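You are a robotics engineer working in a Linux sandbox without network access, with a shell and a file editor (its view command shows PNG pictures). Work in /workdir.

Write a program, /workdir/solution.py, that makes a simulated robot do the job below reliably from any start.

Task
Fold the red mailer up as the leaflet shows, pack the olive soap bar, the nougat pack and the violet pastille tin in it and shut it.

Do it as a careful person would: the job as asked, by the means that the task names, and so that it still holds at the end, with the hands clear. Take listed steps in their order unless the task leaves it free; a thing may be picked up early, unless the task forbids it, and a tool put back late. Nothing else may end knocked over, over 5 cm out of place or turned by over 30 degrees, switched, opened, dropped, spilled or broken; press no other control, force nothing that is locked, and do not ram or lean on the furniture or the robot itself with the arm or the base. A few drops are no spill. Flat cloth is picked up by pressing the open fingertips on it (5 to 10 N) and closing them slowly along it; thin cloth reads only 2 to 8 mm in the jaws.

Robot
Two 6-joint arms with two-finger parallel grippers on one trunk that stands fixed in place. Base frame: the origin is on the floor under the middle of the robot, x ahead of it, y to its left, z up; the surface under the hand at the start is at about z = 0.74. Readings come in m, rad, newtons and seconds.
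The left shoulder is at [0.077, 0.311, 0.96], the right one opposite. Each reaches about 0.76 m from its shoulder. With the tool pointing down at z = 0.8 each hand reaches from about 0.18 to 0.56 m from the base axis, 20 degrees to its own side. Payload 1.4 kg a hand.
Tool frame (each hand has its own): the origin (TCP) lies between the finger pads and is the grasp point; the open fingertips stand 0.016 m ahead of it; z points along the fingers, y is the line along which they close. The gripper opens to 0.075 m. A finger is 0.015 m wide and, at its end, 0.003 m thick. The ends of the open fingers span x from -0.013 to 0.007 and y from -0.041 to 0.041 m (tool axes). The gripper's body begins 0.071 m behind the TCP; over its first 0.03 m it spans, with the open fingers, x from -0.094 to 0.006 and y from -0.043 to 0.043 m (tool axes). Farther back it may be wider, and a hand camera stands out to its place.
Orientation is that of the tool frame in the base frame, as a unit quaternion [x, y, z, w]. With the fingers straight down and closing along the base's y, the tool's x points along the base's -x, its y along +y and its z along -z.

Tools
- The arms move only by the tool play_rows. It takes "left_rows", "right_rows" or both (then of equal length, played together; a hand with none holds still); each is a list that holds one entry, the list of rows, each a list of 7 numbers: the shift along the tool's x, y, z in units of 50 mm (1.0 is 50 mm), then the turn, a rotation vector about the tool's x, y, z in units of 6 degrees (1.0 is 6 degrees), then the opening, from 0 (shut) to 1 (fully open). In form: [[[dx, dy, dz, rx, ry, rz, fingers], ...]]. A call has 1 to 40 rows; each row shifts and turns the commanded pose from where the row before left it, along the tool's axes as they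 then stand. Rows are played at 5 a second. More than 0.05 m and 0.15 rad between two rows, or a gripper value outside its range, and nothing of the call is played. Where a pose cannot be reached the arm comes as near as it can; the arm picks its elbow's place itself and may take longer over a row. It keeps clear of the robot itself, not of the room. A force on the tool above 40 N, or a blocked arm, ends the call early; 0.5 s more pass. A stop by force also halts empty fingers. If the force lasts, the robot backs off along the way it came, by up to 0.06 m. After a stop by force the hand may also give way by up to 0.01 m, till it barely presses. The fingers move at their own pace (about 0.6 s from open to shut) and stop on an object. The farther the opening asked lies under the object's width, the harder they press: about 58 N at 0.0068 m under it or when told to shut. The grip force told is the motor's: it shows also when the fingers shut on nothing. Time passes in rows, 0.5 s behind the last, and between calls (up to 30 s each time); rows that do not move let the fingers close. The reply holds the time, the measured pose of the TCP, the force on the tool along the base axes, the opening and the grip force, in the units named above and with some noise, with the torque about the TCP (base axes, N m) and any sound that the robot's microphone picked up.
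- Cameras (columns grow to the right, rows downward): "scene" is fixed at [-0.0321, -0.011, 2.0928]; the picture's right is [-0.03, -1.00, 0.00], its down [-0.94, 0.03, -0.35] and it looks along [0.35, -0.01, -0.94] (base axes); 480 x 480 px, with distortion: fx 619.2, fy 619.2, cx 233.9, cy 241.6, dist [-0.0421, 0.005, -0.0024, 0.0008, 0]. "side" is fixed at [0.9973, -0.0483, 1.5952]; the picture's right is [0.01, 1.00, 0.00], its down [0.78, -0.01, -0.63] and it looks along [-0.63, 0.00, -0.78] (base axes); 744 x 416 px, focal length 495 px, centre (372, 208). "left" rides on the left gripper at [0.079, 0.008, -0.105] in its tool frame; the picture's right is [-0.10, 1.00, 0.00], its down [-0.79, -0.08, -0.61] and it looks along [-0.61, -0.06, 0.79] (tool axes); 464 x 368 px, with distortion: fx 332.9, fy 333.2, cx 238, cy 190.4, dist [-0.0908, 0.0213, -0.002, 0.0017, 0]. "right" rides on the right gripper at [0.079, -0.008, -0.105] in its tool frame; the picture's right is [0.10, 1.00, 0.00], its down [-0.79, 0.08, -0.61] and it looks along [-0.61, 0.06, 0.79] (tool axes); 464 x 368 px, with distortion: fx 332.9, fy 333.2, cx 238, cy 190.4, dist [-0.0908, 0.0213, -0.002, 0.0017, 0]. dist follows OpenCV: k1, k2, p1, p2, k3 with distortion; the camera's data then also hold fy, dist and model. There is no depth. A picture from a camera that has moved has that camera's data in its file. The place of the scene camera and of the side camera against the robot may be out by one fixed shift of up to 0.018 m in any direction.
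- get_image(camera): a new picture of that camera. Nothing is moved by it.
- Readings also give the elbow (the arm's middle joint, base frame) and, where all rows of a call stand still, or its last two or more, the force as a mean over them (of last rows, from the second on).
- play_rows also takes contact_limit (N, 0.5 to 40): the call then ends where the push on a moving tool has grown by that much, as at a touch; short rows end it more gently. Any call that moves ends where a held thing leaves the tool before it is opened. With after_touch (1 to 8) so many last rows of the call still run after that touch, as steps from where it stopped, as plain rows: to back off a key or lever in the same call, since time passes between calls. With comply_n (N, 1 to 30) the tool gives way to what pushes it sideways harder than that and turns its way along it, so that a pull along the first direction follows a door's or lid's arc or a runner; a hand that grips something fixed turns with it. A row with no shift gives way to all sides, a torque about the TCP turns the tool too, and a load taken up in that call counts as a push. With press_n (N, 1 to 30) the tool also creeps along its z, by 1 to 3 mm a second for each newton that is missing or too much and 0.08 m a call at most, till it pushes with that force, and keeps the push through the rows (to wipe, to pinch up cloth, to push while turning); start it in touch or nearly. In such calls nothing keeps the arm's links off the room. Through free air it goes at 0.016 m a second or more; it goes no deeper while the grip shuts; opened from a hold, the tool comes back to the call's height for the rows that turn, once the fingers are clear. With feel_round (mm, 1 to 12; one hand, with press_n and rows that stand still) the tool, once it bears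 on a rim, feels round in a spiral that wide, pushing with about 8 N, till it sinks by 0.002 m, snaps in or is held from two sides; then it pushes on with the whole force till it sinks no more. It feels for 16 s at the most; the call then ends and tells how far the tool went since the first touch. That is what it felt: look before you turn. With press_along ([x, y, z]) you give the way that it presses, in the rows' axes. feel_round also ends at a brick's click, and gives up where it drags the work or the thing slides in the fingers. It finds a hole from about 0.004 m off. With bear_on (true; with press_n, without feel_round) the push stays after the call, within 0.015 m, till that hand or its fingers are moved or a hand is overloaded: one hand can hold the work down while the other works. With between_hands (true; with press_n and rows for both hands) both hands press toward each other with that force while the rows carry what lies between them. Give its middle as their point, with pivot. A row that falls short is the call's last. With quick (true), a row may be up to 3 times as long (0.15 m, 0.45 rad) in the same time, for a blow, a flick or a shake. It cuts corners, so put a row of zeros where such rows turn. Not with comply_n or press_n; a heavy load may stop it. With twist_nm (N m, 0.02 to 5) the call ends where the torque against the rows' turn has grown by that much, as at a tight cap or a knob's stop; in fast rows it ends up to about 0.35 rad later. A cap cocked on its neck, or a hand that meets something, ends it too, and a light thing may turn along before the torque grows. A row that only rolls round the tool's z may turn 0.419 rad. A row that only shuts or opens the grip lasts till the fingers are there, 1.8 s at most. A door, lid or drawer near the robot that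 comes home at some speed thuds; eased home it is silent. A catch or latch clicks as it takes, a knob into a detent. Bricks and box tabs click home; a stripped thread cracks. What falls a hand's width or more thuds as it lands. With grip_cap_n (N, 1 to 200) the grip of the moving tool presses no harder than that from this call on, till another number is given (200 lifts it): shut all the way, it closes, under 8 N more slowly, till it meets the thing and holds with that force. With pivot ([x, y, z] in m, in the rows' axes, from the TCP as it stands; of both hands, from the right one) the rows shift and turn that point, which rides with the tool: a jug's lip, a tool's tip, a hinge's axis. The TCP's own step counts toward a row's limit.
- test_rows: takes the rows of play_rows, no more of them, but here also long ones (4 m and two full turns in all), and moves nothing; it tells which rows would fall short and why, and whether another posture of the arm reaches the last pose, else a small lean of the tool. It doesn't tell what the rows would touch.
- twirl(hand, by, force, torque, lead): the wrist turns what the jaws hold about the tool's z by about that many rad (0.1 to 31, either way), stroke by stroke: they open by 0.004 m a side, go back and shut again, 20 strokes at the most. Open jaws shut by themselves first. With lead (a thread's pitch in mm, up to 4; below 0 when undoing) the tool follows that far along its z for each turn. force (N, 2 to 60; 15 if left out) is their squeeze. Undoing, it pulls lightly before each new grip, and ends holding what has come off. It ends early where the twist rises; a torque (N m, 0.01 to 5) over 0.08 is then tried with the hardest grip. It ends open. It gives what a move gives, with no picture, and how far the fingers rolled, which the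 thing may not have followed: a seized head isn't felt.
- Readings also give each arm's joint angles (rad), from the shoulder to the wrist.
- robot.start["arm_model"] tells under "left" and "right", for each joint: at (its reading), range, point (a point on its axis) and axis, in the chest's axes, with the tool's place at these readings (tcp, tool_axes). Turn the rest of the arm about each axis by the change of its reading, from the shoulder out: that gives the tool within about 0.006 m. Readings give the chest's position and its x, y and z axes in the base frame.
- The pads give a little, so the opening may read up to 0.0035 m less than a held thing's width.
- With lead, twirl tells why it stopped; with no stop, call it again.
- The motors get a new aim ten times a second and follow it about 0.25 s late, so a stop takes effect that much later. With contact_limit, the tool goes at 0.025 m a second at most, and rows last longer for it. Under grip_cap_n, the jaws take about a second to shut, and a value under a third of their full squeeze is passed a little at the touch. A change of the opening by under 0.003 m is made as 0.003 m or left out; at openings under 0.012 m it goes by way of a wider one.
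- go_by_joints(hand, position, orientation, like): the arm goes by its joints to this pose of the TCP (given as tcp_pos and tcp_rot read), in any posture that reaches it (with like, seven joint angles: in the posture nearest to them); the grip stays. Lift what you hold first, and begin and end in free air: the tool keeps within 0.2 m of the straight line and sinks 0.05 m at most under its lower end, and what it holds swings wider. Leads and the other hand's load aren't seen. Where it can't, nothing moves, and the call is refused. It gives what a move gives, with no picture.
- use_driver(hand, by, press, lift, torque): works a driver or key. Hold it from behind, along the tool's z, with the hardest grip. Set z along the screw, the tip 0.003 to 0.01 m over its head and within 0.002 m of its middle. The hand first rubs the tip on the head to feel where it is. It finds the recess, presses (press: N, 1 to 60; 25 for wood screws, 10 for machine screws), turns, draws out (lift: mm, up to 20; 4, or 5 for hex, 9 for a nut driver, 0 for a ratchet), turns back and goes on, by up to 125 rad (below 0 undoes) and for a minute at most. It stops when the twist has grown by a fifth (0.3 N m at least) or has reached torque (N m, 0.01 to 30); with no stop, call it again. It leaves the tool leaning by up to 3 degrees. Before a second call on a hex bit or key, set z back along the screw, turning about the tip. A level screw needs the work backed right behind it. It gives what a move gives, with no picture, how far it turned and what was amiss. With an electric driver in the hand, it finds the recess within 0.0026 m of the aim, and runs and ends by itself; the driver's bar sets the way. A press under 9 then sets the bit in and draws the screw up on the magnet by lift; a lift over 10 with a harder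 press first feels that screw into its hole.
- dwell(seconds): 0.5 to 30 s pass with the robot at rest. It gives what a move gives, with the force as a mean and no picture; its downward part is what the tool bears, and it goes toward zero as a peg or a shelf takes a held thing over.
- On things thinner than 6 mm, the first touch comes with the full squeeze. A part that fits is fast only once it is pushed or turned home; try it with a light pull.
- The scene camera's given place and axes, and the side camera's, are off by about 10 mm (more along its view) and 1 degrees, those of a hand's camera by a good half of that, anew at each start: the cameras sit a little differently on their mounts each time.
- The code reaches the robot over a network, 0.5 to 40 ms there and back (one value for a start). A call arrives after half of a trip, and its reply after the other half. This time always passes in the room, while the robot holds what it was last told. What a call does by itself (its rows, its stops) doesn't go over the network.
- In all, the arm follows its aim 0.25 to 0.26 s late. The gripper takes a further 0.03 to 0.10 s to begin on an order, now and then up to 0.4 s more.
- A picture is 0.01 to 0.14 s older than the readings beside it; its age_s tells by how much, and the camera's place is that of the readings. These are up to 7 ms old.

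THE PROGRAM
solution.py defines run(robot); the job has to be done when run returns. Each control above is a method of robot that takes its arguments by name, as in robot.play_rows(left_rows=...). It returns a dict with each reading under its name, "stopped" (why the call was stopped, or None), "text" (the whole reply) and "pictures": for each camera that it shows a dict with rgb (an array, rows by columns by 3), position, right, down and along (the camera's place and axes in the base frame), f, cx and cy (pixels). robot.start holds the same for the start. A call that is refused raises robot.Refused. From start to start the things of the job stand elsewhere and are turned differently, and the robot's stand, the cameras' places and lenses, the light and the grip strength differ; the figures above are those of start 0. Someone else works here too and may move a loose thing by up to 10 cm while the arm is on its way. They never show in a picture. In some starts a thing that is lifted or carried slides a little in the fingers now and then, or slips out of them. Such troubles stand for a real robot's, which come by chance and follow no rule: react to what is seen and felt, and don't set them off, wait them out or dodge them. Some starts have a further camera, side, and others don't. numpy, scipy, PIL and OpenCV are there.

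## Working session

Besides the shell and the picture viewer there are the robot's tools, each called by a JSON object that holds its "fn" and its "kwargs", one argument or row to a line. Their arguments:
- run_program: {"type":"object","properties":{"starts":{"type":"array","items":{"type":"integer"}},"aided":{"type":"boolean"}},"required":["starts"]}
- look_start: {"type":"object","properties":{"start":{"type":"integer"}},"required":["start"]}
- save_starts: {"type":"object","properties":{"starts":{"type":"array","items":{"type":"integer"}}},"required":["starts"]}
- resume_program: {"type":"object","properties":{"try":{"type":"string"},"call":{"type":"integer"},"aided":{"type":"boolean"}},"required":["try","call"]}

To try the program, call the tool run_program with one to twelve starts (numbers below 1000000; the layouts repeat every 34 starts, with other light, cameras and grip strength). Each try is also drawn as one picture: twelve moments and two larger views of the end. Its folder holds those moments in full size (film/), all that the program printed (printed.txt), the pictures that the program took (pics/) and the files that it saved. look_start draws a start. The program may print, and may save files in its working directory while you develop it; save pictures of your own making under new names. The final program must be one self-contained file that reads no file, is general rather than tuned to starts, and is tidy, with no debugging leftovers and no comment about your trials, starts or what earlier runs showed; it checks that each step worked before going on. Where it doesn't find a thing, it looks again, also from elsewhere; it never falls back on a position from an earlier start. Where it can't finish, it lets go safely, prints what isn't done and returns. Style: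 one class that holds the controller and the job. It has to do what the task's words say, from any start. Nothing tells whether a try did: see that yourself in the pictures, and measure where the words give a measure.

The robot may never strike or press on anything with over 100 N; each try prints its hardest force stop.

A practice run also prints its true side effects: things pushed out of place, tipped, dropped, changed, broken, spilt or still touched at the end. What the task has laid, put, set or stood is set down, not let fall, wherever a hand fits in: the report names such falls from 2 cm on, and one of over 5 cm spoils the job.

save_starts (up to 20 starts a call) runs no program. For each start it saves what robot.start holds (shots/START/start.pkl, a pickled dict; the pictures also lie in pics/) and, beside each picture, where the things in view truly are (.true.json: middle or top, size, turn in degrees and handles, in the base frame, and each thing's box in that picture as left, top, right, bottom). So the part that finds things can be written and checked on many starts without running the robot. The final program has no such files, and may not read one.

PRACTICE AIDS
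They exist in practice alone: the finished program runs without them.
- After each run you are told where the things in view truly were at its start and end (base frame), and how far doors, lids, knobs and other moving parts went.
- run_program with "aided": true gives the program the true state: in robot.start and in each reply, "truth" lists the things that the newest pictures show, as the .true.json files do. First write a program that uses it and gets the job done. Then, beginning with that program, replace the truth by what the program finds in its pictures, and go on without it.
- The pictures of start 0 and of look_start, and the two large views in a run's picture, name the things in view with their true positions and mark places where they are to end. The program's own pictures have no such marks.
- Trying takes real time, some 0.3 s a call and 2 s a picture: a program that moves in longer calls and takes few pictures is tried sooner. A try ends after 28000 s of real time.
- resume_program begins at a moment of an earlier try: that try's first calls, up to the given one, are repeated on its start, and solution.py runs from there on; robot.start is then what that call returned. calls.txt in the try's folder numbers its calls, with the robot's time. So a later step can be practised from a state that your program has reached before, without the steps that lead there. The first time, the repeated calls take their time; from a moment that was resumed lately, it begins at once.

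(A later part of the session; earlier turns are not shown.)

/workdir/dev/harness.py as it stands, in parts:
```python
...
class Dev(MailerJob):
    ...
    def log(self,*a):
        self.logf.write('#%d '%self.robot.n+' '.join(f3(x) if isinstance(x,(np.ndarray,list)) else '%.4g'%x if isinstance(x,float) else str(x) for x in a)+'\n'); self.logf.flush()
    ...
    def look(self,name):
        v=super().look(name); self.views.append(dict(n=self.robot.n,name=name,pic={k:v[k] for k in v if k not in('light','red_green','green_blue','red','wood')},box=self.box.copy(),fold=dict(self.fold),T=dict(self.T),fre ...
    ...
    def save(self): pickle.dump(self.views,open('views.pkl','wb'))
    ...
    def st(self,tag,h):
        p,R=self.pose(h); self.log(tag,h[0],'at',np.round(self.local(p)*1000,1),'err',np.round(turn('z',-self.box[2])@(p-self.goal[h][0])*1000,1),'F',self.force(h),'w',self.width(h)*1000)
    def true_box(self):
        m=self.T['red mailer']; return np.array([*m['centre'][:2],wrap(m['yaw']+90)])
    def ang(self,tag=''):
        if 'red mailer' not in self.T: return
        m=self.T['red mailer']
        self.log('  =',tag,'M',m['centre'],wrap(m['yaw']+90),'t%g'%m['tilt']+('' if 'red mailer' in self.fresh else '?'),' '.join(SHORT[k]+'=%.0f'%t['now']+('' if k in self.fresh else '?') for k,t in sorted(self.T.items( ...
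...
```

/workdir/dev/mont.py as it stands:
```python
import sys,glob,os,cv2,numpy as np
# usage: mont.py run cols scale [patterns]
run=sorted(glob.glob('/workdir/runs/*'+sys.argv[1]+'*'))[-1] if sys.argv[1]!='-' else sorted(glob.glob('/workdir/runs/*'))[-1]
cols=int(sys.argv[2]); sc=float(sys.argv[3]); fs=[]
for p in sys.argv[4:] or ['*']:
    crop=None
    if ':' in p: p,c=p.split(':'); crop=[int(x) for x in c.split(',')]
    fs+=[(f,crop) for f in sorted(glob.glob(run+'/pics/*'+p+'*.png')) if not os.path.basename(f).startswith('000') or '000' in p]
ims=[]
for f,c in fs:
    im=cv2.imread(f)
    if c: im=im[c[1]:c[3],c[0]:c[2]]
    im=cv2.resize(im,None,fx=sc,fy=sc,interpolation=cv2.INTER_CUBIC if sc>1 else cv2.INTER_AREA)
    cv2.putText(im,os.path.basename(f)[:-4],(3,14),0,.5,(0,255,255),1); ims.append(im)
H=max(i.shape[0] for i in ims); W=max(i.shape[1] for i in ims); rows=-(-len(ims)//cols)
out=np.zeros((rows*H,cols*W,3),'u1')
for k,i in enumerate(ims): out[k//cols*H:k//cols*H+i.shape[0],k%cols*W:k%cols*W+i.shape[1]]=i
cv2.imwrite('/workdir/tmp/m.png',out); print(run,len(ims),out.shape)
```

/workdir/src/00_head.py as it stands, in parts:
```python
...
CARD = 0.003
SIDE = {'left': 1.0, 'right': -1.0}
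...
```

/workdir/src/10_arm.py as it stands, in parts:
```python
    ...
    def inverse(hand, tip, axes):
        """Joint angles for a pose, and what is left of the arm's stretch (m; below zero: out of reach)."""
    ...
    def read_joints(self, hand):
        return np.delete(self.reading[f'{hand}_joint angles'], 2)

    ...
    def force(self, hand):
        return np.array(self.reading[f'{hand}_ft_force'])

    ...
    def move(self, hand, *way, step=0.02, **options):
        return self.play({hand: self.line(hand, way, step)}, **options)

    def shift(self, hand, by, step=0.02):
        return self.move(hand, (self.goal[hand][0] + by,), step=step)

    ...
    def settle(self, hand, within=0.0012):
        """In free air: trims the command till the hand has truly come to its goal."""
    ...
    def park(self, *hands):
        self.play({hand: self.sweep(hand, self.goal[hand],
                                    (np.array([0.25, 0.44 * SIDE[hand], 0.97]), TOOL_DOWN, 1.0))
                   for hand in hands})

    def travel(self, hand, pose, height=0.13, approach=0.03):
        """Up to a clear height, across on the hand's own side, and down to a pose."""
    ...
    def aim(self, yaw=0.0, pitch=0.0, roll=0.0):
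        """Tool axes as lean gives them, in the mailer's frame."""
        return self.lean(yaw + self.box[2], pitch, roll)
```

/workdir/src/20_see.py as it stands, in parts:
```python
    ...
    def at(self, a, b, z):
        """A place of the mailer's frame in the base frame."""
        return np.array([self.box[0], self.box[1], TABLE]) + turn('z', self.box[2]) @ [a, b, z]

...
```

```bash
cd /workdir && cat src/20_see.py src/30_cal.py src/40_fold.py
```

```text
    # ------------------------------------------------------------------ the mailer's model

    @staticmethod
    def rim_points():
        """For each panel, points along its outline with the way out of the panel at each."""
        rim = {}
        for name, (_, _, _, outline) in PANELS.items():
            sense = np.sign(cv2.contourArea(outline[:, :2].astype('f'), oriented=True))
            points, ways = [], []
            for a, b in zip(outline, np.roll(outline, -1, axis=0)):
                length = np.linalg.norm(b - a)
                count = max(1, int(length / 0.004) - 1)
                points += [a + (b - a) * (i + 1) / (count + 1) for i in range(count)]
                ways += [sense * np.cross(b - a, [0, 0, 1]) / length] * count
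            rim[name] = (np.array(points), np.array(ways))
        return rim

    def frames(self, box=None, fold=None):
        """For each panel, the rotation and shift that take points of the flat pattern to where they are."""
        box = self.box if box is None else box
        fold = fold or self.fold
        frames = {}
        for name, (parent, way, crease, _) in PANELS.items():
            if parent is None:
                frames[name] = (turn('z', box[2]), np.array([box[0], box[1], TABLE + CARD / 2]))
            else:
                axes, origin = frames[parent]
                bend = turn([way[1], -way[0], 0], fold[name])
                frames[name] = (axes @ bend, origin + axes @ (crease * (way - bend @ way)))
        return frames

    def at(self, a, b, z):
        """A place of the mailer's frame in the base frame."""
        return np.array([self.box[0], self.box[1], TABLE]) + turn('z', self.box[2]) @ [a, b, z]

    # ------------------------------------------------------------------ pictures

    @staticmethod
    def stated_pose(picture):
        u, _, v = np.linalg.svd(np.array([picture['right'], picture['down'], picture['along']]).T)
        return np.array(picture['position']), u @ v

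    def view(self, name, picture):
        """A picture with its camera's true pose and its colours as log ratios, which shade hardly changes."""
        light = cv2.GaussianBlur(picture['rgb'].astype('f'), (0, 0), 0.6) + 4
        red_green, green_blue = np.log(light[..., 0] / light[..., 1]), np.log(light[..., 1] / light[..., 2])
        view = dict(picture, name=name, light=light, red_green=red_green, green_blue=green_blue,
                    red=(red_green > 0.56) & (red_green - green_blue > 0.3) & (green_blue > -0.2),
                    wood=(red_green > 0.08) & (red_green < 0.5) & (green_blue > np.maximum(0.24, red_green - 0.03)),
                    joints=self.read_joints(name) if name in SIDE else None)
        self.place_camera(view)
        return view

    def place_camera(self, view):
        name = view['name']
        tip, tool = self.true_pose(name, view['joints']) if name in SIDE else (np.zeros(3), np.eye(3))
        view['place'], view['axes'] = tip + tool @ self.mount[name][0], tool @ self.mount[name][1]

    def look(self, name):
        return self.view(name, self.take(self.robot.get_image(camera=name))['pictures'][name])

    @staticmethod
    def project(view, points, pose=None):
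        """Pixels of points; those behind the camera or far to its side come out well off the picture."""
        place, axes = pose or (view['place'], view['axes'])
        seen = (points - place) @ axes
        depth = np.maximum(seen[..., 2], 0.005)
        x, y = np.clip(seen[..., 0] / depth, -5, 5), np.clip(seen[..., 1] / depth, -5, 5)
        k1, k2, p1, p2, k3 = view.get('dist', np.zeros(5))
        r2 = np.minimum(x * x + y * y, 1.5)
        radial = 1 + r2 * (k1 + r2 * (k2 + r2 * k3))
        x, y = x * radial + 2 * p1 * x * y + p2 * (r2 + 2 * x * x), y * radial + p1 * (r2 + 2 * y * y) + 2 * p2 * x * y
        return np.stack([view['f'] * x + view['cx'], view.get('fy', view['f']) * y + view['cy']], axis=-1)

    @staticmethod
    def sample(image, pixels):
        return map_coordinates(image.astype('f', copy=False), [pixels[..., 1], pixels[..., 0]], order=1)

    def from_above(self, view, image, xs, ys, height=0.0):
        """An image of the view laid out on a level plane, rows along x and columns along y."""
        x, y = np.meshgrid(xs, ys, indexing='ij')
        return self.sample(image, self.project(view, np.stack([x, y, np.full_like(x, TABLE + height)], axis=-1)))

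    def silhouette(self, view, frames):
        mask = np.zeros(view['red'].shape, 'u1')
        for name, (axes, origin) in frames.items():
            pixels = self.project(view, self.rim[name][0] @ axes.T + origin)
            cv2.fillPoly(mask, [np.round(pixels * 8).astype('i')], 1, shift=3)
            cv2.fillPoly(mask, [np.round(self.project(view, PANELS[name][3] @ axes.T + origin) * 8).astype('i')], 1,
                         shift=3)
        return mask

    def edges(self, view, frames, reach):
        """Matches the model's outline with the nearest places, within reach pixels, where red gives way to table.

        Gives each match's panel, its point in the flat pattern, the pixel found and the edge's normal there."""
        names, flat, points, out = [], [], [], []
        for index, (name, (axes, origin)) in enumerate(frames.items()):
            rim, ways = self.rim[name]
            face = rim + [0, 0, np.sign((view['place'] - origin) @ axes[:, 2]) * CARD / 2]
            names.append(np.full(len(rim), index))
            flat.append(face)
            points.append(face @ axes.T + origin)
            out.append(np.stack([ways @ axes.T, np.cross(ways, [0, 0, 1]) @ axes.T], axis=1))
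        names, flat, points, out = map(np.concatenate, (names, flat, points, out))
        pixels = self.project(view, points)
        across, along = (self.project(view, points + 0.001 * out[:, i]) - pixels for i in (0, 1))
        normal = along[:, ::-1] * [1, -1] / (np.linalg.norm(along, axis=1)[:, None] + 1e-9)
        normal *= np.sign((normal * across).sum(axis=1))[:, None]
        mask = self.silhouette(view, frames)
        keep = ((pixels > 3) & (pixels < np.array(mask.shape[::-1]) - 4)).all(axis=1)
        keep &= (self.sample(mask, pixels + 3 * normal) < 0.3) & (self.sample(mask, pixels - 3 * normal) > 0.7)
        names, flat, pixels, normal = names[keep], flat[keep], pixels[keep], normal[keep]
        steps = np.arange(-reach - 4, reach + 4.1, 0.5)
        ray = pixels[:, None] + steps[None, :, None] * normal[:, None]
        shade, red, wood = (self.sample(view[key], ray) for key in ('red_green', 'red', 'wood'))
        drop = shade[:, 6:-10] - shade[:, 10:-6]
        score = drop * (red[:, 3:-13] > 0.5) * (np.maximum(wood[:, 12:-4], wood[:, 16:]) > 0.5)
        steps = steps[8:-8]
        best = np.clip((score * (1 - 0.3 * np.abs(steps) / reach)).argmax(axis=1), 1, len(steps) - 2)
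        each = np.arange(len(best))
        low, peak, high = (drop[each, best + i] for i in (-1, 0, 1))
        distance = steps[best] + 0.5 * np.clip((low - high) / np.minimum(2 * (low - 2 * peak + high), -1e-6), -1, 1)
        good = score[each, best] > 0.15
        return names[good], flat[good], (pixels + distance[:, None] * normal)[good], normal[good]

    def misfit(self, view, frames, matches, pose=None):
        """How many pixels each matched point of the model lies from its edge."""
        names, flat, pixels, normal = matches
        axes, origin = (np.array(part)[names] for part in zip(*frames.values()))
        points = np.einsum('nij,nj->ni', axes, flat) + origin
        return ((self.project(view, points, pose) - pixels) * normal).sum(axis=1)

    def find_blank(self, views):
        """Place and heading of the flat blank from scratch, and the share of it that shows red there."""
        cell, half = 0.004, 70
        xs, ys = np.arange(-0.1, 1.1, cell), np.arange(-0.8, 0.8, cell)
        evidence = np.mean([self.from_above(view, view['red'].astype('f') - view['wood'], xs, ys, CARD)
                            for view in views], axis=0).astype('f')
        best = (-np.inf, None)
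        for heading in range(-180, 180, 4):
            shape = np.zeros((2 * half + 1,) * 2, 'u1')
            for _, _, _, outline in PANELS.values():
                corners = (outline @ turn('z', heading).T)[:, 1::-1] / cell + half
                cv2.fillPoly(shape, [np.round(corners).astype('i')], 1)
            pattern = 2 * shape.astype('f') - cv2.dilate(shape, np.ones((13, 13), 'u1'))
            _, score, _, (j, i) = cv2.minMaxLoc(cv2.matchTemplate(evidence, pattern, cv2.TM_CCORR))
            if score > best[0]:
                best = (score, np.array([xs[i + half], ys[j + half], heading]),
                        evidence[i:i + 2 * half + 1, j:j + 2 * half + 1][shape > 0].mean())
        return best[1:]

    def fit_camera(self, view, reaches, slack):
        """Moves a view's camera, by about slack (m, rad), till the model fits; gives the fit's information matrix."""
        frames = self.frames()
        start = (view['place'], view['axes'])
        slack = np.repeat(slack, 3)
        change = np.zeros(6)

        def moved(change):
            return start[0] + change[:3], spin(change[3:]) @ start[1]

        for reach in reaches:
            matches = self.edges(view, frames, reach)
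            noise = reach / 5
            change = least_squares(
                lambda x: np.r_[self.robust(self.misfit(view, frames, matches, moved(x)) / noise), x / slack],
                change, x_scale=slack).x
            view['place'], view['axes'] = moved(change)
        error = self.misfit(view, frames, matches)
        slope = np.array([self.misfit(view, frames, matches, moved(change + 1e-6 * unit)) - error
                          for unit in np.eye(6)]) / 1e-6
        close = np.abs(error) < 1
        view['matched'], view['missed'] = close.sum(), (~close).sum()
        return slope[:, close] @ slope[:, close].T / 0.7 ** 2

    @staticmethod
    def robust(error):
        """Residuals whose squares grow only slowly for outliers."""
        return np.sign(error) * np.sqrt(np.log1p(error ** 2))

    # ------------------------------------------------------------------ calibrating on the flat blank

    @staticmethod
    def lean(yaw=0.0, pitch=0.0, roll=0.0):
        """Tool axes: at zero the fingers point down and close along y, with the camera toward the robot.

        Roll tips the pads so that the fingers point to the left; pitch points them away from the camera."""
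        return turn('z', yaw) @ turn('x', roll) @ turn('y', -pitch) @ TOOL_DOWN

    def viewpoints(self, hand, count):
        """Poses as unlike each other as may be from which a hand's camera sees much of the blank."""
        s = SIDE[hand]
        place, axes = self.mount[hand]
        rim = np.vstack([self.rim[name][0] @ frame.T + origin for name, (frame, origin) in self.frames().items()
                         if name not in ('floor', 'back', 'lid')])
        choices = []
        for yaw, (tilt, way), distance, a in itertools.product(
                range(-150, 61, 30), [(0, 0), (35, 0), (35, -50), (35, -100), (55, -100), (35, 60)],
                (0.22, 0.27, 0.32), (-0.02, 0.08)):
            tool = turn([np.sin(np.radians(s * way)), -np.cos(np.radians(way)), 0], tilt) @ self.lean(s * yaw)
            gaze = tool @ [-0.42, 0, 0.91]
            camera = self.at(a, 0, 0) - distance * gaze
            tip = camera - tool @ place
            joints, room = self.motor_joints(hand, tip, tool)
            seen = (rim - camera) @ tool @ axes
            x, y = seen[:, :2].T / np.maximum(seen[:, 2], 1e-3)
            shown = ((np.abs(x) < 0.65) & (y > -0.55) & (y < np.where(np.abs(x) < 0.2, 0.3, -0.05))).mean()
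            if (room > 0.15 and gaze[2] < -0.6 and shown > 0.4 and tip[2] > TABLE + 0.09 and camera[0] > 0.22
                    and camera[2] > TABLE + 0.13 and 0.27 < tip[0] < 0.54 and s * tip[1] > -0.22):
                choices.append((shown, joints, (tip, tool, 1.0)))
        chosen = [max(choices, key=lambda choice: choice[0])] if choices else []
        while 0 < len(chosen) < min(count, len(choices)):
            chosen.append(max(choices, key=lambda choice: choice[0] * min(
                np.linalg.norm((choice[1] - other[1]) * [1, 1, 1, 2, 2, 1]) for other in chosen)))
        route = chosen[:1]
        while len(route) < len(chosen):
            route.append(min((choice for choice in chosen if not any(choice is done for done in route)),
                             key=lambda choice: np.abs(choice[1] - route[-1][1]).max()))
        return [choice[2] for choice in route]

    def fingertips(self, views):
        """Pixels of the two open fingertips, where the pictures of one hand show them against colour."""
        colour = np.max([view['light'][..., 0] - view['light'][..., 2] for view in views], axis=0)
        grey = (colour < 0.45 * np.median(colour[:150])).astype('u1')
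        found = []
        for y in (-0.039, 0.039):
            point = np.array([0.0045, y, 0.0])
            column, line = self.project(views[0], point, self.mount[views[0]['name']]).astype(int)
            window = cv2.morphologyEx(grey[line - 40:line + 50, column - 35:column + 35], cv2.MORPH_OPEN,
                                      np.ones((3, 3), 'u1'))
            lines, columns = np.nonzero(window)
            if len(lines) > 100 and lines.min() > 2:
                found.append((point, np.array([columns[lines < lines.min() + 2].mean() + column - 35,
                                               lines.min() - 0.5 + line - 40])))
        return found

    def solve_calibration(self, shots, stated, tips):
        """Joint offsets, camera mounts and the blank's pose that best explain what the hands' cameras saw.

        A shot is a view, its camera's pose in the blank's frame and the whitener of that pose's error."""
        guess = self.box.copy()
        arm = np.r_[np.radians([0.6, 0.6, 0.6, 4, 1.5, 2.5]), [0.005] * 3, [0.007] * 3, [0.003] * 3, [0.008] * 2]
        slack = np.r_[arm, arm, 0.03, 0.03, 3]

        def apply(x):
            for hand, part in zip(SIDE, x[:-3].reshape(2, -1)):
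                self.offset[hand] = part[:6]
                self.mount[hand] = (stated[hand][0] + part[6:9], spin(part[9:12]) @ stated[hand][1])
                # The readings are about right straight ahead of the shoulder, whatever the joints' offsets.
                ahead = np.array([0.35, 0.3 * SIDE[hand], 0.85])
                tilt = spin([*part[15:], 0])
                tip = self.forward(hand, self.inverse(hand, ahead, TOOL_DOWN)[0] + part[:6])[0]
                self.base[hand] = (ahead + part[12:15] - tilt @ tip, tilt)
            self.box = guess + x[-3:]

        def errors(x):
            apply(x)
            heading, found = turn('z', self.box[2]), []
            for view, (place, axes), whitener in shots:
                self.place_camera(view)
                found.append(whitener @ np.r_[heading.T @ (view['place'] - self.at(0, 0, 0)) - place,
                                              spin_of(heading.T @ view['axes'] @ axes.T)])
            for view, point, pixel in tips:
                found.append((self.project(view, point, self.mount[view['name']]) - pixel) / 1.5)
            return np.concatenate(found)

        x = least_squares(lambda x: np.r_[errors(x), x / slack], np.zeros(len(slack)), x_scale=slack).x
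        x = least_squares(lambda x: np.r_[3 * self.robust(errors(x) / 3), x / slack], x, x_scale=slack).x
        misfit = np.sqrt(np.mean(errors(x) ** 2))
        for hand in SIDE:
            self.goal[hand] = (*self.true_pose(hand, self.inverse(hand, *self.sent[hand])[0]), self.goal[hand][2])
        return misfit

    def shot(self, view, rough):
        """A hand's view of the blank with the camera's pose against it, or None where too little of it shows."""
        if rough:
            seen, _ = self.find_blank([view])
            if abs(wrap(seen[2] - self.box[2])) < 15:
                back = turn('z', self.box[2] - seen[2])
                view['place'] = self.at(0, 0, 0) + back @ (view['place'] - [seen[0], seen[1], TABLE])
                view['axes'] = back @ view['axes']
        information = self.fit_camera(view, (30, 20, 12, 6, 3, 3), (0.015, 0.06))
        if view['matched'] < 60 or view['missed'] > 0.25 * view['matched']:
            return None
        heading = turn('z', self.box[2])
        both = np.kron(np.eye(2), heading)
        spread = both.T @ np.linalg.inv(information + np.eye(6)) @ both + np.diag([0.0007] * 3 + [0.002] * 3) ** 2
        return (view, (heading.T @ (view['place'] - self.at(0, 0, 0)), heading.T @ view['axes']),
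                np.linalg.cholesky(np.linalg.inv(spread)).T)

    def calibrate(self):
        """Finds the blank, and on its known outline the true pose of both arms and of every camera."""
        stated = dict(self.mount)
        self.park(*SIDE)
        fixed = [self.look(name) for name in self.fixed]
        self.box, _ = self.find_blank(fixed)
        shots, tips = [], []
        for hand in SIDE:
            views = []
            for pose in self.viewpoints(hand, 6):
                self.play({hand: self.sweep(hand, self.goal[hand], pose) + [pose] * 2})
                views.append(self.look(hand))
                shot = self.shot(views[-1], rough=not any(done[0]['name'] == hand for done in shots))
                if shot:
                    shots.append(shot)
                    self.solve_calibration(shots, stated, tips)
            tips += [(views[0], *tip) for tip in self.fingertips(views)]
            self.shift(hand, [0, 0, max(0.0, 0.92 - self.goal[hand][0][2])])
            self.park(hand)
        misfit = self.solve_calibration(shots, stated, tips)
        for view in fixed:
            self.fit_camera(view, (20, 12, 6, 3, 3), (0.012, 0.015))
            self.mount[view['name']] = (view['place'], view['axes'])
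        return misfit, shots, tips


    # ------------------------------------------------------------------ strokes

    def crease(self, panel, angle):
        """A panel's rotation and shift, as frames gives them, were it folded to this angle.

        For the floor that is its tilt about the back crease."""
        if panel == 'floor':
            axes, origin = self.frames()['floor']
            hinge, bend = np.array([PANELS['back'][2], 0, 0]), turn('y', angle)
            return axes @ bend, origin + axes @ (hinge - bend @ hinge)
        return self.frames(fold={**self.fold, panel: angle})[panel]

    @staticmethod
    def between(keys, steps):
        """Values from key to key, no step in any column larger than the one given for it."""
        keys = np.array(keys, float)
        values = [keys[0]] if len(keys) == 1 else []
        for key, following in zip(keys, keys[1:]):
            count = int(np.ceil((np.abs(following - key) / steps).max() - 1e-6))
            values += list(np.linspace(key, following, max(count, 1) + 1)[1:])
        return values

    def stroke(self, panel, edge, *keys):
        """Poses in which the pad of the outer finger takes a panel round by a point (a, b) of its edge.

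        Each key gives: the panel's angle, how far the fingertip reaches past the edge, how far the command lies
        beyond the edge toward the crease, the jaws' opening, and the tool's yaw, pitch and roll."""
        inward = -PANELS['front' if panel == 'floor' else panel][1]
        path = []
        for angle, bite, preload, opening, yaw, pitch, roll in self.between(keys, [4, 0.005, 0.005, 0.15, 7, 7, 7]):
            frame, origin = self.crease(panel, angle)
            axes = self.aim(yaw, pitch, roll)
            reach = bite * self.aim(yaw, 0, roll)[:, 2]
            reach -= (angle > 30) * max(0.0, reach @ frame[:, 2] + CARD / 2) * frame[:, 2]
            finger = origin + frame @ ([*edge, 0] + preload * inward) + reach
            across = axes[:, 1] * np.sign(axes[:, 1] @ frame @ (inward + [0, 0, 1]))
            path.append((finger + opening * JAW / 2 * across, axes, opening))
        return path

    def shove(self, panel, *keys):
        """Poses in which the shut fingers push a panel round from outside.

        Each key gives: the panel's angle, the spot (a, b) of the pattern that the tips are at, and the tool's yaw,
        pitch and roll."""
        family = [panel]
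        for name, (parent, *_) in PANELS.items():
            if parent in family and abs(self.fold[name]) < 15:
                family.append(name)
        outlines = [PANELS[name][3][:, :2].astype('f') for name in family]
        path = []
        for angle, a, b, *lean in self.between(keys, [4, 0.012, 0.012, 7, 7, 7]):
            frame, origin = self.crease(panel, angle)
            axes = self.aim(*lean)
            points = self.finger_points(0.0) @ axes.T @ frame + [a, b, 0]
            points = points[np.argsort(-points[:, 2])]
            depth = next((point[2] for point in points if any(
                cv2.pointPolygonTest(outline, point[:2].tolist(), True) > -0.001 for outline in outlines)), 0.0)
            path.append((origin + frame @ [a, b, -depth - CARD / 2], axes, 0.0))
        return path

    def pin(self, hand, a, b, axes, opening=0.0, depth=0.026):
        """Presses the fingertips on the card; the arm's give makes that about twelve newtons."""
        self.travel(hand, (self.at(a, b, 0.018), axes, opening))
        self.settle(hand, 0.003)
        self.move(hand, (self.at(a, b, CARD - depth),), step=0.008)

    def get_under(self, hand, panel, edge, yaw):
        """Gets a finger under the edge of a flat panel while the other hand pins the blank.

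        Friction lifts the edge a little on one corner of the pad; then the pad turns its other corner under it.
        Gives the last key of that stroke."""
        holder, s = OTHER[hand], SIDE[hand] * (1 if yaw else -1)
        inward = turn('z', self.box[2]) @ -PANELS['front' if panel == 'floor' else panel][1]
        reach = np.abs(PANELS['front' if panel == 'floor' else panel][1][:2] @ edge) - (
            -PANELS['back'][2] if panel == 'floor' else PANELS[panel][2])
        raised = np.degrees(0.024 / reach)
        corner = (0.55, yaw + 18 * s, -2, 12 * s)
        self.travel(hand, self.stroke(panel, edge, (0, -0.009, -0.006, *corner))[0], height=0.05)
        self.settle(hand)
        self.play({hand: self.stroke(panel, edge, (0, -0.009, -0.006, *corner), (0, 0.016, -0.011, *corner),
                                     (0, 0.008, -0.009, *corner))})
        self.st(' down', hand)
        push = self.stroke(panel, edge, (0, 0.008, -0.009, *corner), (0, 0.005, 0.004, *corner),
                           (0, 0.004, 0.017, *corner))
        pinned = self.goal[holder]
        self.play({hand: push, holder: [pinned] * 2 + self.line(holder, [(pinned[0] - 0.015 * inward,)], 0.004)})
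        self.st(' push', hand)
        last = (raised, 0.008, 0.018, 0.45, yaw - 4 * s, 40, 32 * s)
        self.play({hand: self.stroke(panel, edge, (raised / 2, 0.002, 0.017, *corner))
                   + self.stroke(panel, edge, (raised, 0.002, 0.017, *corner))
                   + self.stroke(panel, edge, (raised, 0.002, 0.017, *corner),
                                 (raised, 0.008, 0.017, *corner[:2], 40, 15 * s), last)})
        return last
```

```bash
cd /workdir && cat dev/x6.py dev/harness.py dev/mk.py dev/lg; cat tmp/d.py
```

```text
def sync(J):
    if not hasattr(J,'dry'):
        J.box=J.true_box()
        for k in J.fold:
            if k in J.T and k!='floor': J.fold[k]=J.T[k]['now']
def experiment(J):
    J.look('scene'); o='right'; h='left'
    J.pin(o,0.092,-.0,J.aim(90,35,6),depth=.034); J.st('hold',o); pinned=J.goal[o]
    E=(-.1172,.045)
    k=J.get_under(h,'floor',E,-90); J.st('under',h); J.ang(); J.look(h)
    K=[k,(20,.010,.014,.45,-90,40,42),(38,.020,.004,.4,-90,42,42),(48,.028,0,.25,-90,43,42),(48,.028,0,0,-90,43,42),(86,.028,0,0,-90,43,4)]
    for i in range(len(K)-1):
        p=J.stroke('floor',E,*K[i:i+2])
        J.play({h:p,**({o:J.line(o,[pinned],.004)} if i==1 else {})}); J.st('k%d'%(i+1),h); J.ang()
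    J.wait(6); J.ang(); J.mark('inv')
    J.move(o,(J.at(.11,-.05,.08),),(J.at(.12,-.18,.16),J.aim(90,10,-10))); J.park(o); J.ang('holder off')
    tip,R,_=J.goal[h]; f,og=J.crease('floor',86); rel=f.T@(tip-og)+[.054,0,0]; Rr=f.T@R; path=[]
    for t,w,dz,*box in J.between([(86,86,0,*J.box),(15,80,0,.39,-.07,15),(0,90,-.008,.39,-.07,15),(0,146,-.008,.39,-.07,15)],[4,4,.004,.01,.01,3]):
        J.box=np.array(box); f,og=J.crease('floor',t); W=turn('z',J.box[2])@turn('y',w); path.append((og+f@[-.054,0,0]+W@rel+[0,0,dz],W@Rr,0))
    J.play({h:path}); J.st('over',h); J.ang(); J.look('side'); J.wait(8); J.ang()
    J.play({h:path[-2:-15:-1]}); J.grip(h,.4); t,R,_=J.goal[h]; J.shift(h,-.05*R[:,2]); J.ang('released'); J.fold.update(back=35,front=85); sync(J); J.mark('front')
    J.pin(o,.02,-.185,J.aim(0,10,0),.85,depth=.03); J.st('hold',o)
    K=[(22,.18,.20,0,0,-68),(22,.18,.11,0,0,-68),(90,.18,.08,0,0,-60),(144,.17,.06,0,0,-42)]
    J.travel(h,J.shove('back',K[0])[0],height=.12); J.settle(h,.003)
    for i in range(3):
        J.play({h:J.shove('back',*K[i:i+2])}); J.st('lid%d'%i,h); J.ang(); J.look('side')
    J.wait(8); J.play({h:J.shove('back',K[3],(70,.18,.09,0,0,-60),(70,.18,.2,0,0,-60))}); J.ang('released'); J.park(h); J.shift(o,[0,0,.08]); J.park(o); J.fold['back']=85; sync(J); J.ang(); J.mark('back'); J.look('scene')


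# ======================= dev harness =======================
import pickle, time, os, traceback
def f3(a): return '['+' '.join('%.4g'%(round(float(x),4)) for x in np.ravel(a))+']'
ABBR={'front wall':'front','back wall':'back','tuck flap':'flap','lid':'lid'}
for _s in SIDE:
    for _a,_b in (('front ear','front ear'),('back ear','back ear'),('outer wall','outer'),('wall top','top'),('inner wall','inner'),('lid wing','wing')): ABBR[_s+' '+_a]=_s+' '+_b
SHORT={n:(''.join(w[0] for w in n.split()).upper() if ' ' in n else n) for n in PANELS}
class Counting:
    def __init__(s,robot,job,n0): s.r=robot; s.n=n0; s.start=robot.start; s.job=job
    def __getattr__(s,k):
        f=getattr(s.r,k)
        if k=='Refused': return f
        def g(**kw):
            s.n+=1; return f(**kw)
        return g
class Dev(MailerJob):
    def __init__(self,robot,state=None):
        self.logf=open('log.txt','w'); self.T={}; self.fresh=set(); self.states={}; self.views=[]
        super().__init__(Counting(robot,self,0))
        if state:
            self.__dict__.update(state['d']); self.robot.n=state['n']
        self.take(robot.start)
    def log(self,*a):
        self.logf.write('#%d '%self.robot.n+' '.join(f3(x) if isinstance(x,(np.ndarray,list)) else '%.4g'%x if isinstance(x,float) else str(x) for x in a)+'\n'); self.logf.flush()
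    def take(self,r):
        k=len(self.sounds); super().take(r); self.fresh=set()
        for t in r.get('truth') or []:
            n=t['name'].replace('red mailer ',''); n=ABBR.get(n,n); self.T[n]=t; self.fresh.add(n)
        for s in self.sounds[k:]: self.log('   SOUND',s)
        if r.get('stopped') or 'short' in r['text'] or 'near' in r['text']: self.log('   STOP',r.get('stopped'),[l[:200] for l in r['text'].split('\n') if 'short' in l or 'stopped' in l or 'near' in l].__str__())
        return r
    def command(self,hand,tip,axes):
        j,m=self.motor_joints(hand,tip,axes)
        if m<0: self.log('   UNREACH',hand,tip,m,j)
        return super().command(hand,tip,axes)
    def look(self,name):
        v=super().look(name); self.views.append(dict(n=self.robot.n,name=name,pic={k:v[k] for k in v if k not in('light','red_green','green_blue','red','wood')},box=self.box.copy(),fold=dict(self.fold),T=dict(self.T),fresh=set(self.fresh),poses={h:(self.read_joints(h),self.pose(h),self.width(h)) for h in SIDE})); return v
    def mark(self,tag):
        self.states[tag]=pickle.loads(pickle.dumps(dict(n=self.robot.n,d={k:v for k,v in self.__dict__.items() if k not in('robot','logf','states','views','reading','rim')})))
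        pickle.dump(self.states,open('states.pkl','wb')); self.log('MARK',tag)
    def save(self): pickle.dump(self.views,open('views.pkl','wb'))
    def local(self,p): return turn('z',-self.box[2])@(p-self.at(0,0,0))
    def st(self,tag,h):
        p,R=self.pose(h); self.log(tag,h[0],'at',np.round(self.local(p)*1000,1),'err',np.round(turn('z',-self.box[2])@(p-self.goal[h][0])*1000,1),'F',self.force(h),'w',self.width(h)*1000)
    def true_box(self):
        m=self.T['red mailer']; return np.array([*m['centre'][:2],wrap(m['yaw']+90)])
    def ang(self,tag=''):
        if 'red mailer' not in self.T: return
        m=self.T['red mailer']
        self.log('  =',tag,'M',m['centre'],wrap(m['yaw']+90),'t%g'%m['tilt']+('' if 'red mailer' in self.fresh else '?'),' '.join(SHORT[k]+'=%.0f'%t['now']+('' if k in self.fresh else '?') for k,t in sorted(self.T.items()) if k in SHORT and abs(t['now'])>.9))
def run(robot):
    J=Dev(robot,STATE)
    try: experiment(J)
    except Exception: J.log(traceback.format_exc()); print(traceback.format_exc()[-600:])
    J.save()
#!/usr/bin/env python3
# mk.py EXP [RUN TAG]  -> solution.py = src + harness + dev/EXP.py, with the state marked TAG in RUN embedded
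import sys,glob,pickle,base64,os
os.chdir('/workdir')
src=''.join(open(f).read() for f in sorted(glob.glob('src/*.py')))
if sys.argv[1]!='final':
    st='None'
    if len(sys.argv)>2:
        run=sorted(glob.glob('runs/*'+sys.argv[2]+'*'))[-1]; s=pickle.load(open(run+'/states.pkl','rb'))[sys.argv[3]]
        st='pickle.loads(__import__("base64").b64decode(%r))'%base64.b64encode(pickle.dumps(s)); print('resume',os.path.basename(run),'call',s['n'])
    src+=open('dev/harness.py').read()+'STATE='+st+'\n'+open('dev/'+sys.argv[1]+'.py').read()
open('solution.py','w').write(src); compile(src,'solution.py','exec')
#!/bin/bash
cd /workdir; for d in $(ls -d runs/$(ls runs | tail -1 | cut -c1-3)*); do [ -n "$1" ] && [[ $d != *"$1" ]] && continue; echo "== $d"; sed 's/\[0\./[./g; s/ 0\./ ./g; s/-0\./-./g; s/  */ /g' $d/log.txt; done
import sys; sys.path.insert(0,'/workdir/dev'); import fake,solution
solution.STATE=None; J=fake.dry([.417,-.08,0]); solution.experiment(J)
```

{"fn": "resume_program", "kwargs": {
  "try": "015_start6",
  "call": 31,
  "aided": true
}}

```text
start 6: the program ran to its end; ended at 162 s after 41 calls; force stops 0; side effects: none; picture: runs/025_start6/film.png
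truly, at the start (base frame, m): red mailer middle [0.417, -0.08, 0.741], turned -90.0 degrees; olive soap bar middle [0.566, 0.16, 0.748], turned -23.0 degrees; red mailer inside top [0.421, -0.08, 0.743], turned -90.0 degrees; nougat pack middle [0.536, -0.344, 0.748], turned -64.0 degrees; violet pastille tin middle [0.382, 0.238, 0.748], turned -32.0 degrees; red mailer right front ear middle [0.333, -0.194, 0.741], turned to -0.0 degrees (shut 90.0, open 0.0); red mailer front wall middle [0.332, -0.08, 0.741], turned to 0.0 degrees (shut 90.0, open 0.0); red mailer left front ear middle [0.333, 0.034, 0.741], turned to -0.0 degrees (shut 90.0, open 0.0); red mailer right outer wall middle [0.417, -0.205, 0.741], turned to -0.0 degrees (shut 90.0, open 0.0); red mailer right wall top middle [0.417, -0.24, 0.741], turned to 0.0 degrees (shut 90.0, open 0.0); red mailer left wall top middle [0.417, 0.08, 0.741], turned to 0.0 degrees (shut 90.0, open 0.0); red mailer left inner wall middle [0.417, 0.114, 0.741], turned to 0.0 degrees (shut 90.0, open 0.0); red mailer left outer wall middle [0.417, 0.045, 0.741], turned to -0.0 degrees (shut 90.0, open 0.0); red mailer right inner wall middle [0.417, -0.274, 0.741], turned to 0.0 degrees (shut 90.0, open 0.0); red mailer right back ear middle [0.501, -0.194, 0.741], turned to 0.0 degrees (shut 90.0, open 0.0); red mailer back wall middle [0.503, -0.08, 0.741], turned to -0.0 degrees (shut 90.0, open 0.0)
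truly, at the end (base frame, m): red mailer middle [0.425, -0.075, 0.742], turned -93.0 degrees; olive soap bar middle [0.566, 0.147, 0.748], turned -25.0 degrees; red mailer inside top [0.429, -0.075, 0.743], turned -93.0 degrees; nougat pack middle [0.536, -0.344, 0.748], turned -64.0 degrees; violet pastille tin middle [0.382, 0.238, 0.748], turned -32.0 degrees; red mailer left inner wall middle [0.436, 0.119, 0.742], turned to -0.0 degrees (shut 90.0, open 0.0); small tower leg middle [0.299, -0.414, 0.766], turned -90.0 degrees; small tower leg middle [0.305, -0.483, 0.766], turned 90.0 degrees; red mailer left wall top middle [0.434, 0.085, 0.742], turned to -0.0 degrees (shut 90.0, open 0.0); tower arch middle [0.368, -0.435, 0.762], turned -90.0 degrees; small tower leg middle [0.299, -0.546, 0.766], turned 0.0 degrees; red mailer left back ear middle [0.515, 0.034, 0.742], turned to 0.0 degrees (shut 90.0, open 0.0); tower arch middle [0.368, -0.52, 0.762], turned -90.0 degrees; red mailer left outer wall middle [0.432, 0.05, 0.742], turned to 0.2 degrees (shut 90.0, open 0.0); tower arch middle [0.42, -0.435, 0.762], turned -90.0 degrees; small tower leg middle [0.299, -0.603, 0.766], turned -90.0 degrees
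truly, parts that move: red mailer right front ear turns from 90 (shut) to 0 (open) degrees: -0 at the start, -0 to -0 on the way, -0 at the end; red mailer front wall turns from 90 (shut) to 0 (open) degrees: 0 at the start, 0 to 2.2 on the way, 0.4 at the end; red mailer left front ear turns from 90 (shut) to 0 (open) degrees: -0 at the start, -0 to -0 on the way, -0 at the end; red mailer right outer wall turns from 90 (shut) to 0 (open) degrees: -0 at the start, -0 to 0.3 on the way, -0 at the end; red mailer right wall top turns from 90 (shut) to 0 (open) degrees: 0 at the start, 0 to 0 on the way, 0 at the end; red mailer left wall top turns from 90 (shut) to 0 (open) degrees: 0 at the start, 0 to 0 on the way, -0 at the end; red mailer left inner wall turns from 90 (shut) to 0 (open) degrees: 0 at the start, 0 to 0 on the way, -0 at the end; red mailer left outer wall turns from 90 (shut) to 0 (open) degrees: -0 at the start, -0 to 0.3 on the way, 0.2 at the end
```

```bash
cd /workdir && dev/lg; python3 dev/mont.py - 3 1 side:150,20,614,388
```

```text
== runs/025_start6
#35 hold r at [90.7 1.8 5.8] err [-1.3 1.8 36.8] F [-5.5 -2.8 13.5] w 0
#40 down l at [-104.9 49.8 5.2] err [.6 -2 7.3] F [.1 .1 3.7] w 41
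#41 push l at [-98.1 53 3.8] err [-17.9 1.5 1.9] F [-4.6 1.1 3.4] w 41.3
#42 under l at [-92.8 50.2 13.9] err [-13.6 6.5 -11.2] F [-4.1 1.8 2.9] w 33.5
#42 = M [.424 -.075 .742] -2 t0 
#44 k1 l at [-92.1 52.6 39] err [-17.7 7.6 -20.1] F [-2.1 -.6 2.5] w 33.5
#44 = M [.425 -.074 .748] -2 t7 back=7 front=2
#45 k2 l at [-53.1 46.6 96.8] err [.2 1.6 -2.8] F [.3 -.3 -.4] w 30.5
#45 = M [.426 -.072 .742] -3 t0 
#46 k3 l at [-37.1 46.7 109.1] err [-1.1 1.7 -4.1] F [-.7 1.1 -1] w 18.5
#46 = M [.427 -.072 .742] -3 t0 
#47 k4 l at [-42.7 45.8 106.8] err [.3 .8 -.2] F [.2 .7 1.1] w 0
#47 = M [.427 -.072 .742] -3 t0 
#48 k5 l at [43.9 46.7 144.2] err [1.4 1.7 -.1] F [-7.7 3.4 -.4] w 0
#48 = M [.427 -.072 .742] -3 t0 
#49 = M [.427 -.072 .742] -3 t0 
#49 MARK inv
#51 = holder off M [.425 -.075 .742] -3 t0 
#52 over l at [-25.8 44.2 14.7] err [-.1 -.8 .3] F [-3.3 .9 2.3] w 0
#52 = M [.425 -.075 .742] -3 t0 
#54 = M [.425 -.075 .742] -3 t0 
#57 = released M [.425 -.075 .742] -3 t0 
#57 MARK front
#59 hold r at [19.1 -186.7 4.1] err [-.9 -1.7 31.1] F [-6.9 .4 20.2] w 65
#59 UNREACH left [.5264 .1803 .8537] -.06203 [-.0649 1.405 .3891 1.598 .4896 -.4962]
#59 UNREACH left [.5289 .2053 .8551] -.2053 [-.1345 1.51 .2349 1.732 .4329 -.5048]
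#59 UNREACH left [.6066 .1908 .86] -.8964 [-.0917 1.504 .2346 1.646 .4161 -.4062]
#59 UNREACH left [.6066 .1658 .86] -.8111 [-.0486 1.499 .2344 1.552 .4029 -.2996]
#59 UNREACH left [.6066 .1408 .86] -.7298 [-.0053 1.495 .2343 1.451 .3939 -.1866]
#59 UNREACH left [.6066 .1158 .86] -.6548 [.0381 1.492 .2341 1.344 .3895 -.0697]
#59 UNREACH left [.6066 .1158 .8358] -.6404 [.0384 1.536 .2341 1.3 .3895 -.0688]
#59 UNREACH left [.6066 .1158 .8115] -.6364 [.0388 1.579 .2341 1.256 .3895 -.0678]
#59 UNREACH left [.6066 .1158 .7873] -.6429 [.0391 1.622 .2341 1.212 .3895 -.0669]
#60 STOP None ['left hand out of reach, approached as far as the arm can: row 15 (row 15: joint 4 at its end (1 is at the shoulder); short by .019 m and .087 rad)']
#60 UNREACH left [.606 .1045 .7873] -.6059 [.0586 1.622 .234 1.162 .3891 -.0137]
#60 UNREACH left [.6054 .0933 .7873] -.5711 [.0782 1.623 .2339 1.112 .3897 .0395]
#60 UNREACH left [.6049 .0821 .7873] -.5391 [.0977 1.623 .2339 1.062 .3912 .0924]
#60 UNREACH left [.6043 .0708 .7873] -.5099 [.1171 1.624 .2338 1.012 .3937 .1446]
#60 UNREACH left [.6037 .0596 .7873] -.484 [.1365 1.625 .2337 .9629 .3971 .1959]
#60 UNREACH left [.6057 .0482 .7808] -.4923 [.1555 1.638 .2336 .9038 .4013 .2452]
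#60 UNREACH left [.6074 .0369 .7752] -.5007 [.1744 1.65 .2336 .8479 .4063 .2929]
#60 UNREACH left [.6099 .0255 .7676] -.5238 [.1928 1.665 .2335 .7904 .4119 .3384]
#61 lid0 l at [82.1 103.7 48.6] err [-97.3 -6.3 21] F [6.4 .5 -2.1] w 0
#61 = M [.425 -.075 .742] -3 t0 
#62 UNREACH left [.6076 .0238 .7763] -.4957 [.1971 1.647 .2335 .8066 .421 .3418]
#62 UNREACH left [.6055 .0222 .7835] -.4722 [.2013 1.631 .2335 .8203 .43 .345]
#62 UNREACH left [.6029 .0205 .7909] -.4447 [.2058 1.616 .2335 .834 .4391 .3486]
#62 UNREACH left [.5997 .0189 .7982] -.4126 [.2105 1.6 .2335 .8476 .4483 .3526]
#62 UNREACH left [.5959 .0174 .8056] -.3755 [.2154 1.584 .2335 .861 .4576 .3569]
#62 UNREACH left [.5903 .0159 .814] -.3225 [.2209 1.566 .2334 .8756 .467 .3623]
#62 UNREACH left [.583 .0145 .8228] -.2538 [.227 1.546 .2334 .8904 .4767 .3689]
#62 UNREACH left [.5761 .0131 .8302] -.08217 [.2332 1.468 .358 .8395 .4864 .3755]
#63 lid1 l at [33.1 72.8 172.2] err [-27.4 -7.2 44.7] F [10.5 -1.2 -1.4] w 0
#63 = M [.425 -.075 .742] -3 t0 
#65 lid2 l at [-77.2 51.6 149.6] err [-40.7 -8.4 75.2] F [.8 1.2 .9] w 0
#65 = M [.425 -.075 .742] -3 t0 
#68 = released M [.425 -.075 .742] -3 t0 
#69 STOP None ['left hand out of reach, approached as far as the arm can: row 4 (row 4: joint 4 at its end (1 is at the shoulder); short by .037 m and .087 rad)']
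#71 = M [.425 -.075 .742] -3 t0 
#71 MARK back
/workdir/runs/025_start6 4 (736, 1392, 3)
```

View /workdir/runs/025_start6/film.png

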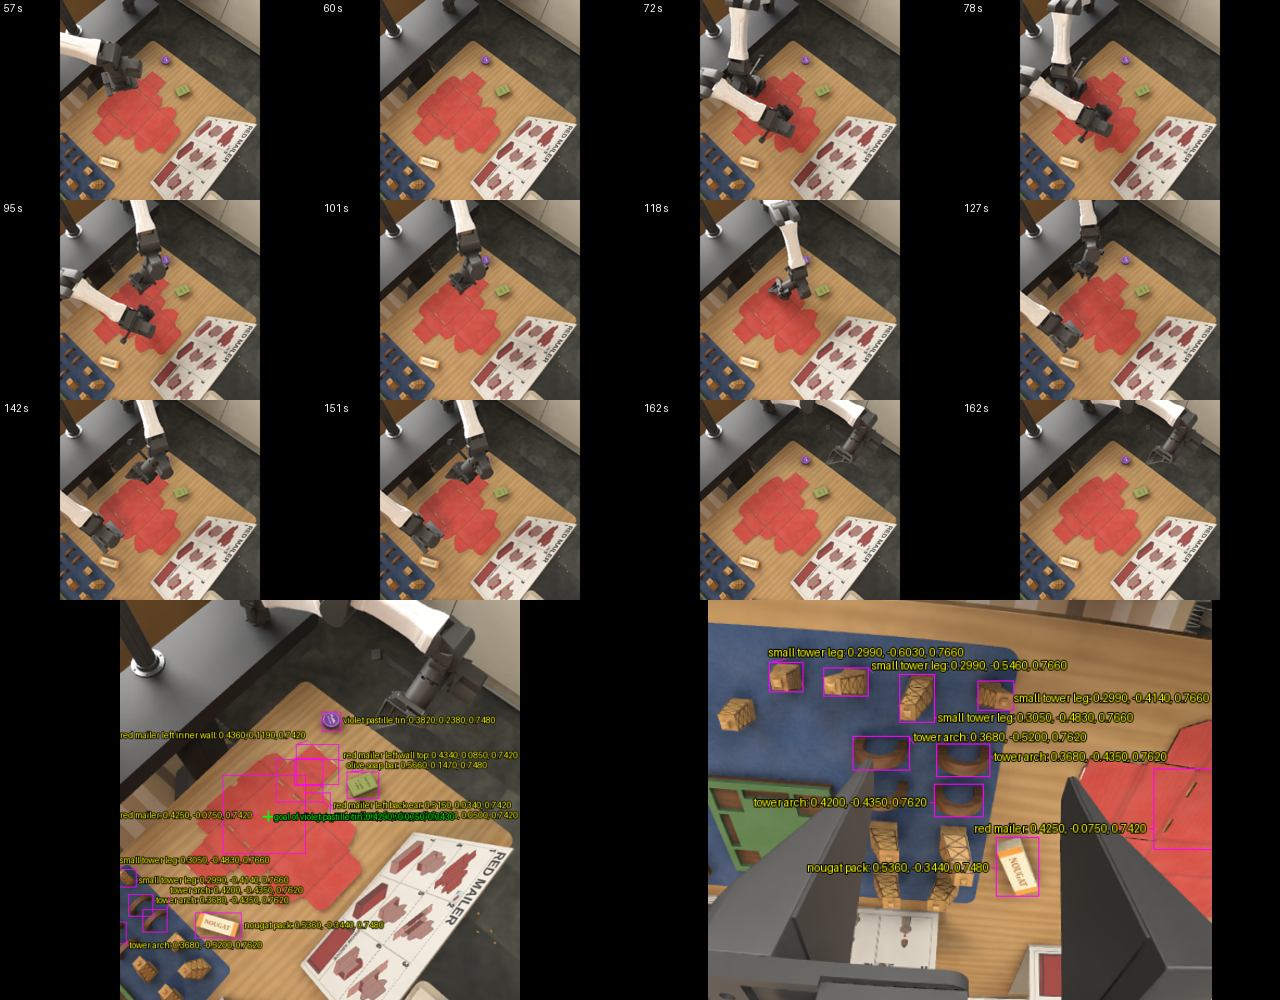

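```bash
cd /workdir && python3 - <<'E'
s=open('dev/harness.py').read()
s=s.replace("self.states={}; self.views=[]","self.states={}; self.views=[]; self.recs=[]")
s=s.replace("        for s in self.sounds[k:]: self.log('   SOUND',s)","        if 'left_tcp_pos' in r: self.recs.append((self.robot.n,{h:(self.inverse(h,*self.sent[h])[0],self.read_joints(h),self.force(h),np.array(r[h+'_torque'])) for h in SIDE}))\n        for s in self.sounds[k:]: self.log('   SOUND',s)")
s=s.replace("'views','reading'","'views','recs','reading'")
s=s.replace("def save(self): pickle.dump(self.views,open('views.pkl','wb'))","def save(self): pickle.dump(self.views,open('views.pkl','wb')); pickle.dump(self.recs,open('recs.pkl','wb'))")
s=s.replace("        if m<0: self.log('   UNREACH',hand,tip,m,j)","        if m<0 and self.robot.n!=getattr(self,'_un',0): self._un=self.robot.n; self.log('   UNREACH',hand,tip,m,j)")
open('dev/harness.py','w').write(s)
E
cat > dev/x7.py <<'E'
def experiment(J):
    J.look('scene')
    for h in SIDE:
        s=SIDE[h]
        for (a,b,lean,op) in [(0,0,(0,0,0),.8),(0,.03*s,(-90*s,30,0),.0),(-.02,0,(0,0,-35*s),0),(-.03,0,(0,30,0),.8)]:
            p=J.at(a,b,CARD); R=J.aim(*lean)
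            J.travel(h,(p+[0,0,.02],R,op),height=.06); J.settle(h,.002)
            for d in ([0,0,-.015],[0,0,-.03],[0,0,-.045],[.015,0,-.045],[-.015,0,-.045],[0,.015,-.045],[0,-.015,-.045],[0,0,-.045]):
                J.move(h,(p+d,),step=.008)
                if d[2]<-.04: J.st(str(d),h); J.ang()
            J.move(h,(p+[0,0,.03],))
            J.box=J.true_box()
        J.shift(h,[0,0,.1]); J.park(h)
E
python3 dev/mk.py x7 015 cal; cat dev/fake.py | head -60
```

```text
resume 015_start6 call 31
# offline check: executes an experiment on an ideal kinematic robot and prints the least clearances of every call
import sys,pickle,os,numpy as np
sys.path.insert(0,'/workdir'); os.chdir('/workdir/tmp')
import solution as S
from solution import *
from scipy.spatial import cKDTree
class Fake:
    class Refused(Exception): pass
    def __init__(s,st=6):
        s.start=pickle.load(open(f'../shots/{st}/start.pkl','rb')); s.r=dict(s.start); s.r['text']=''; s.J=None
        s.p={h:MailerJob.forward(h,np.delete(s.start[h+'_joint angles'],2))[:2] for h in SIDE}; s.g={h:1. for h in SIDE}; s.worst={}
    def cloud(s,h):
        p,R=s.p[h]; q=MailerJob.inverse(h,p,R)[0]; ch=MailerJob.forward(h,q)[2]
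        P=np.vstack([MailerJob.finger_points(s.g[h])[::3],MailerJob.body_points()])@R.T+p
        A=np.vstack([np.linspace(ch[1],ch[2],8),np.linspace(ch[2],ch[3],3)])
        return np.vstack([P,A]),np.r_[np.zeros(len(P)),np.full(len(A),.038)],q
    def check(s):
        C={h:s.cloud(h) for h in SIDE}; w=s.worst
        def m(k,v): w[k]=min(w.get(k,9),v)
        D=np.linalg.norm(C['left'][0][:,None]-C['right'][0][None],axis=2)-C['left'][1][:,None]-C['right'][1][None]
        if D.min()<w.get('arms',9):
            n=len(MailerJob.finger_points(0)[::3]); nm=lambda i:'finger' if i<n else 'body' if i<n+126 else 'wrist' if i<n+158 else 'cam' if i<n+198 else 'arm'
            i,j=np.unravel_index(D.argmin(),D.shape); s.pair=nm(i)+'/'+nm(j)
        m('arms',D.min())
        for h,(P,r,q) in C.items():
            d=np.maximum(np.abs(P-[0,0,.845])-[.16,.43,.027],0); m('plat',(np.linalg.norm(d,axis=1)-r).min()); n=len(MailerJob.finger_points(0)[::3])
            m('table',(P[n:,2]-r[n:]).min()-TABLE); m('room_'+h[0],s.J.motor_joints(h,*s.p[h])[1]/10)
            for name,(ax,o) in s.J.frames().items():
                L=(P[n:]-o)@ax; ol=PANELS[name][3][:,:2].astype('f')
                near=np.abs(L[:,2])<.03
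                if near.any() and s.J.fold[name]+s.J.fold.get(PANELS[name][0],0)+(s.J.fold['back'] if 'wing' in name or name=='flap' else 0)>5:
                    dd=[np.hypot(max(0,-cv2.pointPolygonTest(ol,(float(l[0]),float(l[1])),True)),l[2]) for l in L[near]]; m('body_%s/%s'%(h[0],SHORT[name]),min(dd))
    def report(s,tag):
        print(tag,' '.join('%s=%.0f'%(k,v*1000) for k,v in s.worst.items() if v<(.012 if k.startswith('body') else .015 if k.startswith('room') else .035) and (k!='table' or v<.015)),s.pair if s.worst.get('arms',9)<.035 else ''); s.worst={}
    def reply(s):
        for h in SIDE:
            q=MailerJob.inverse(h,*s.p[h])[0]; s.r[h+'_joint angles']=np.insert(q,2,0); s.r[h+'_grip_width']=s.g[h]*JAW
        return dict(s.r,stopped=None)
    def play_rows(s,**kw):
        n=len((kw.get('left_rows') or kw.get('right_rows'))[0])
        for i in range(n):
            for h in SIDE:
                if h+'_rows' in kw:
                    r=np.array(kw[h+'_rows'][0][i]); p,R=s.p[h]; t=p-R@TIP+R@r[:3]*.05; R=R@spin(np.radians(6*r[3:6])); s.p[h]=(t+R@TIP,R); s.g[h]=r[6]
            if i%2==0 or i==n-1: s.check()
        return s.reply()
    def dwell(s,seconds): return s.reply()
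def dry(box,fold={},steps=None):
    F=Fake(); J=Dev(F); F.J=J; J.dry=True; J.box=np.array(box,float); J.fold.update(fold); J.park(*SIDE); F.worst={}
    J.ang=J.st=lambda tag='',*a:F.report(tag); J.mark=lambda t:0; J.look=lambda n:None; J.log=lambda *a:0; J.track=lambda *a,**k:True
    return J
```

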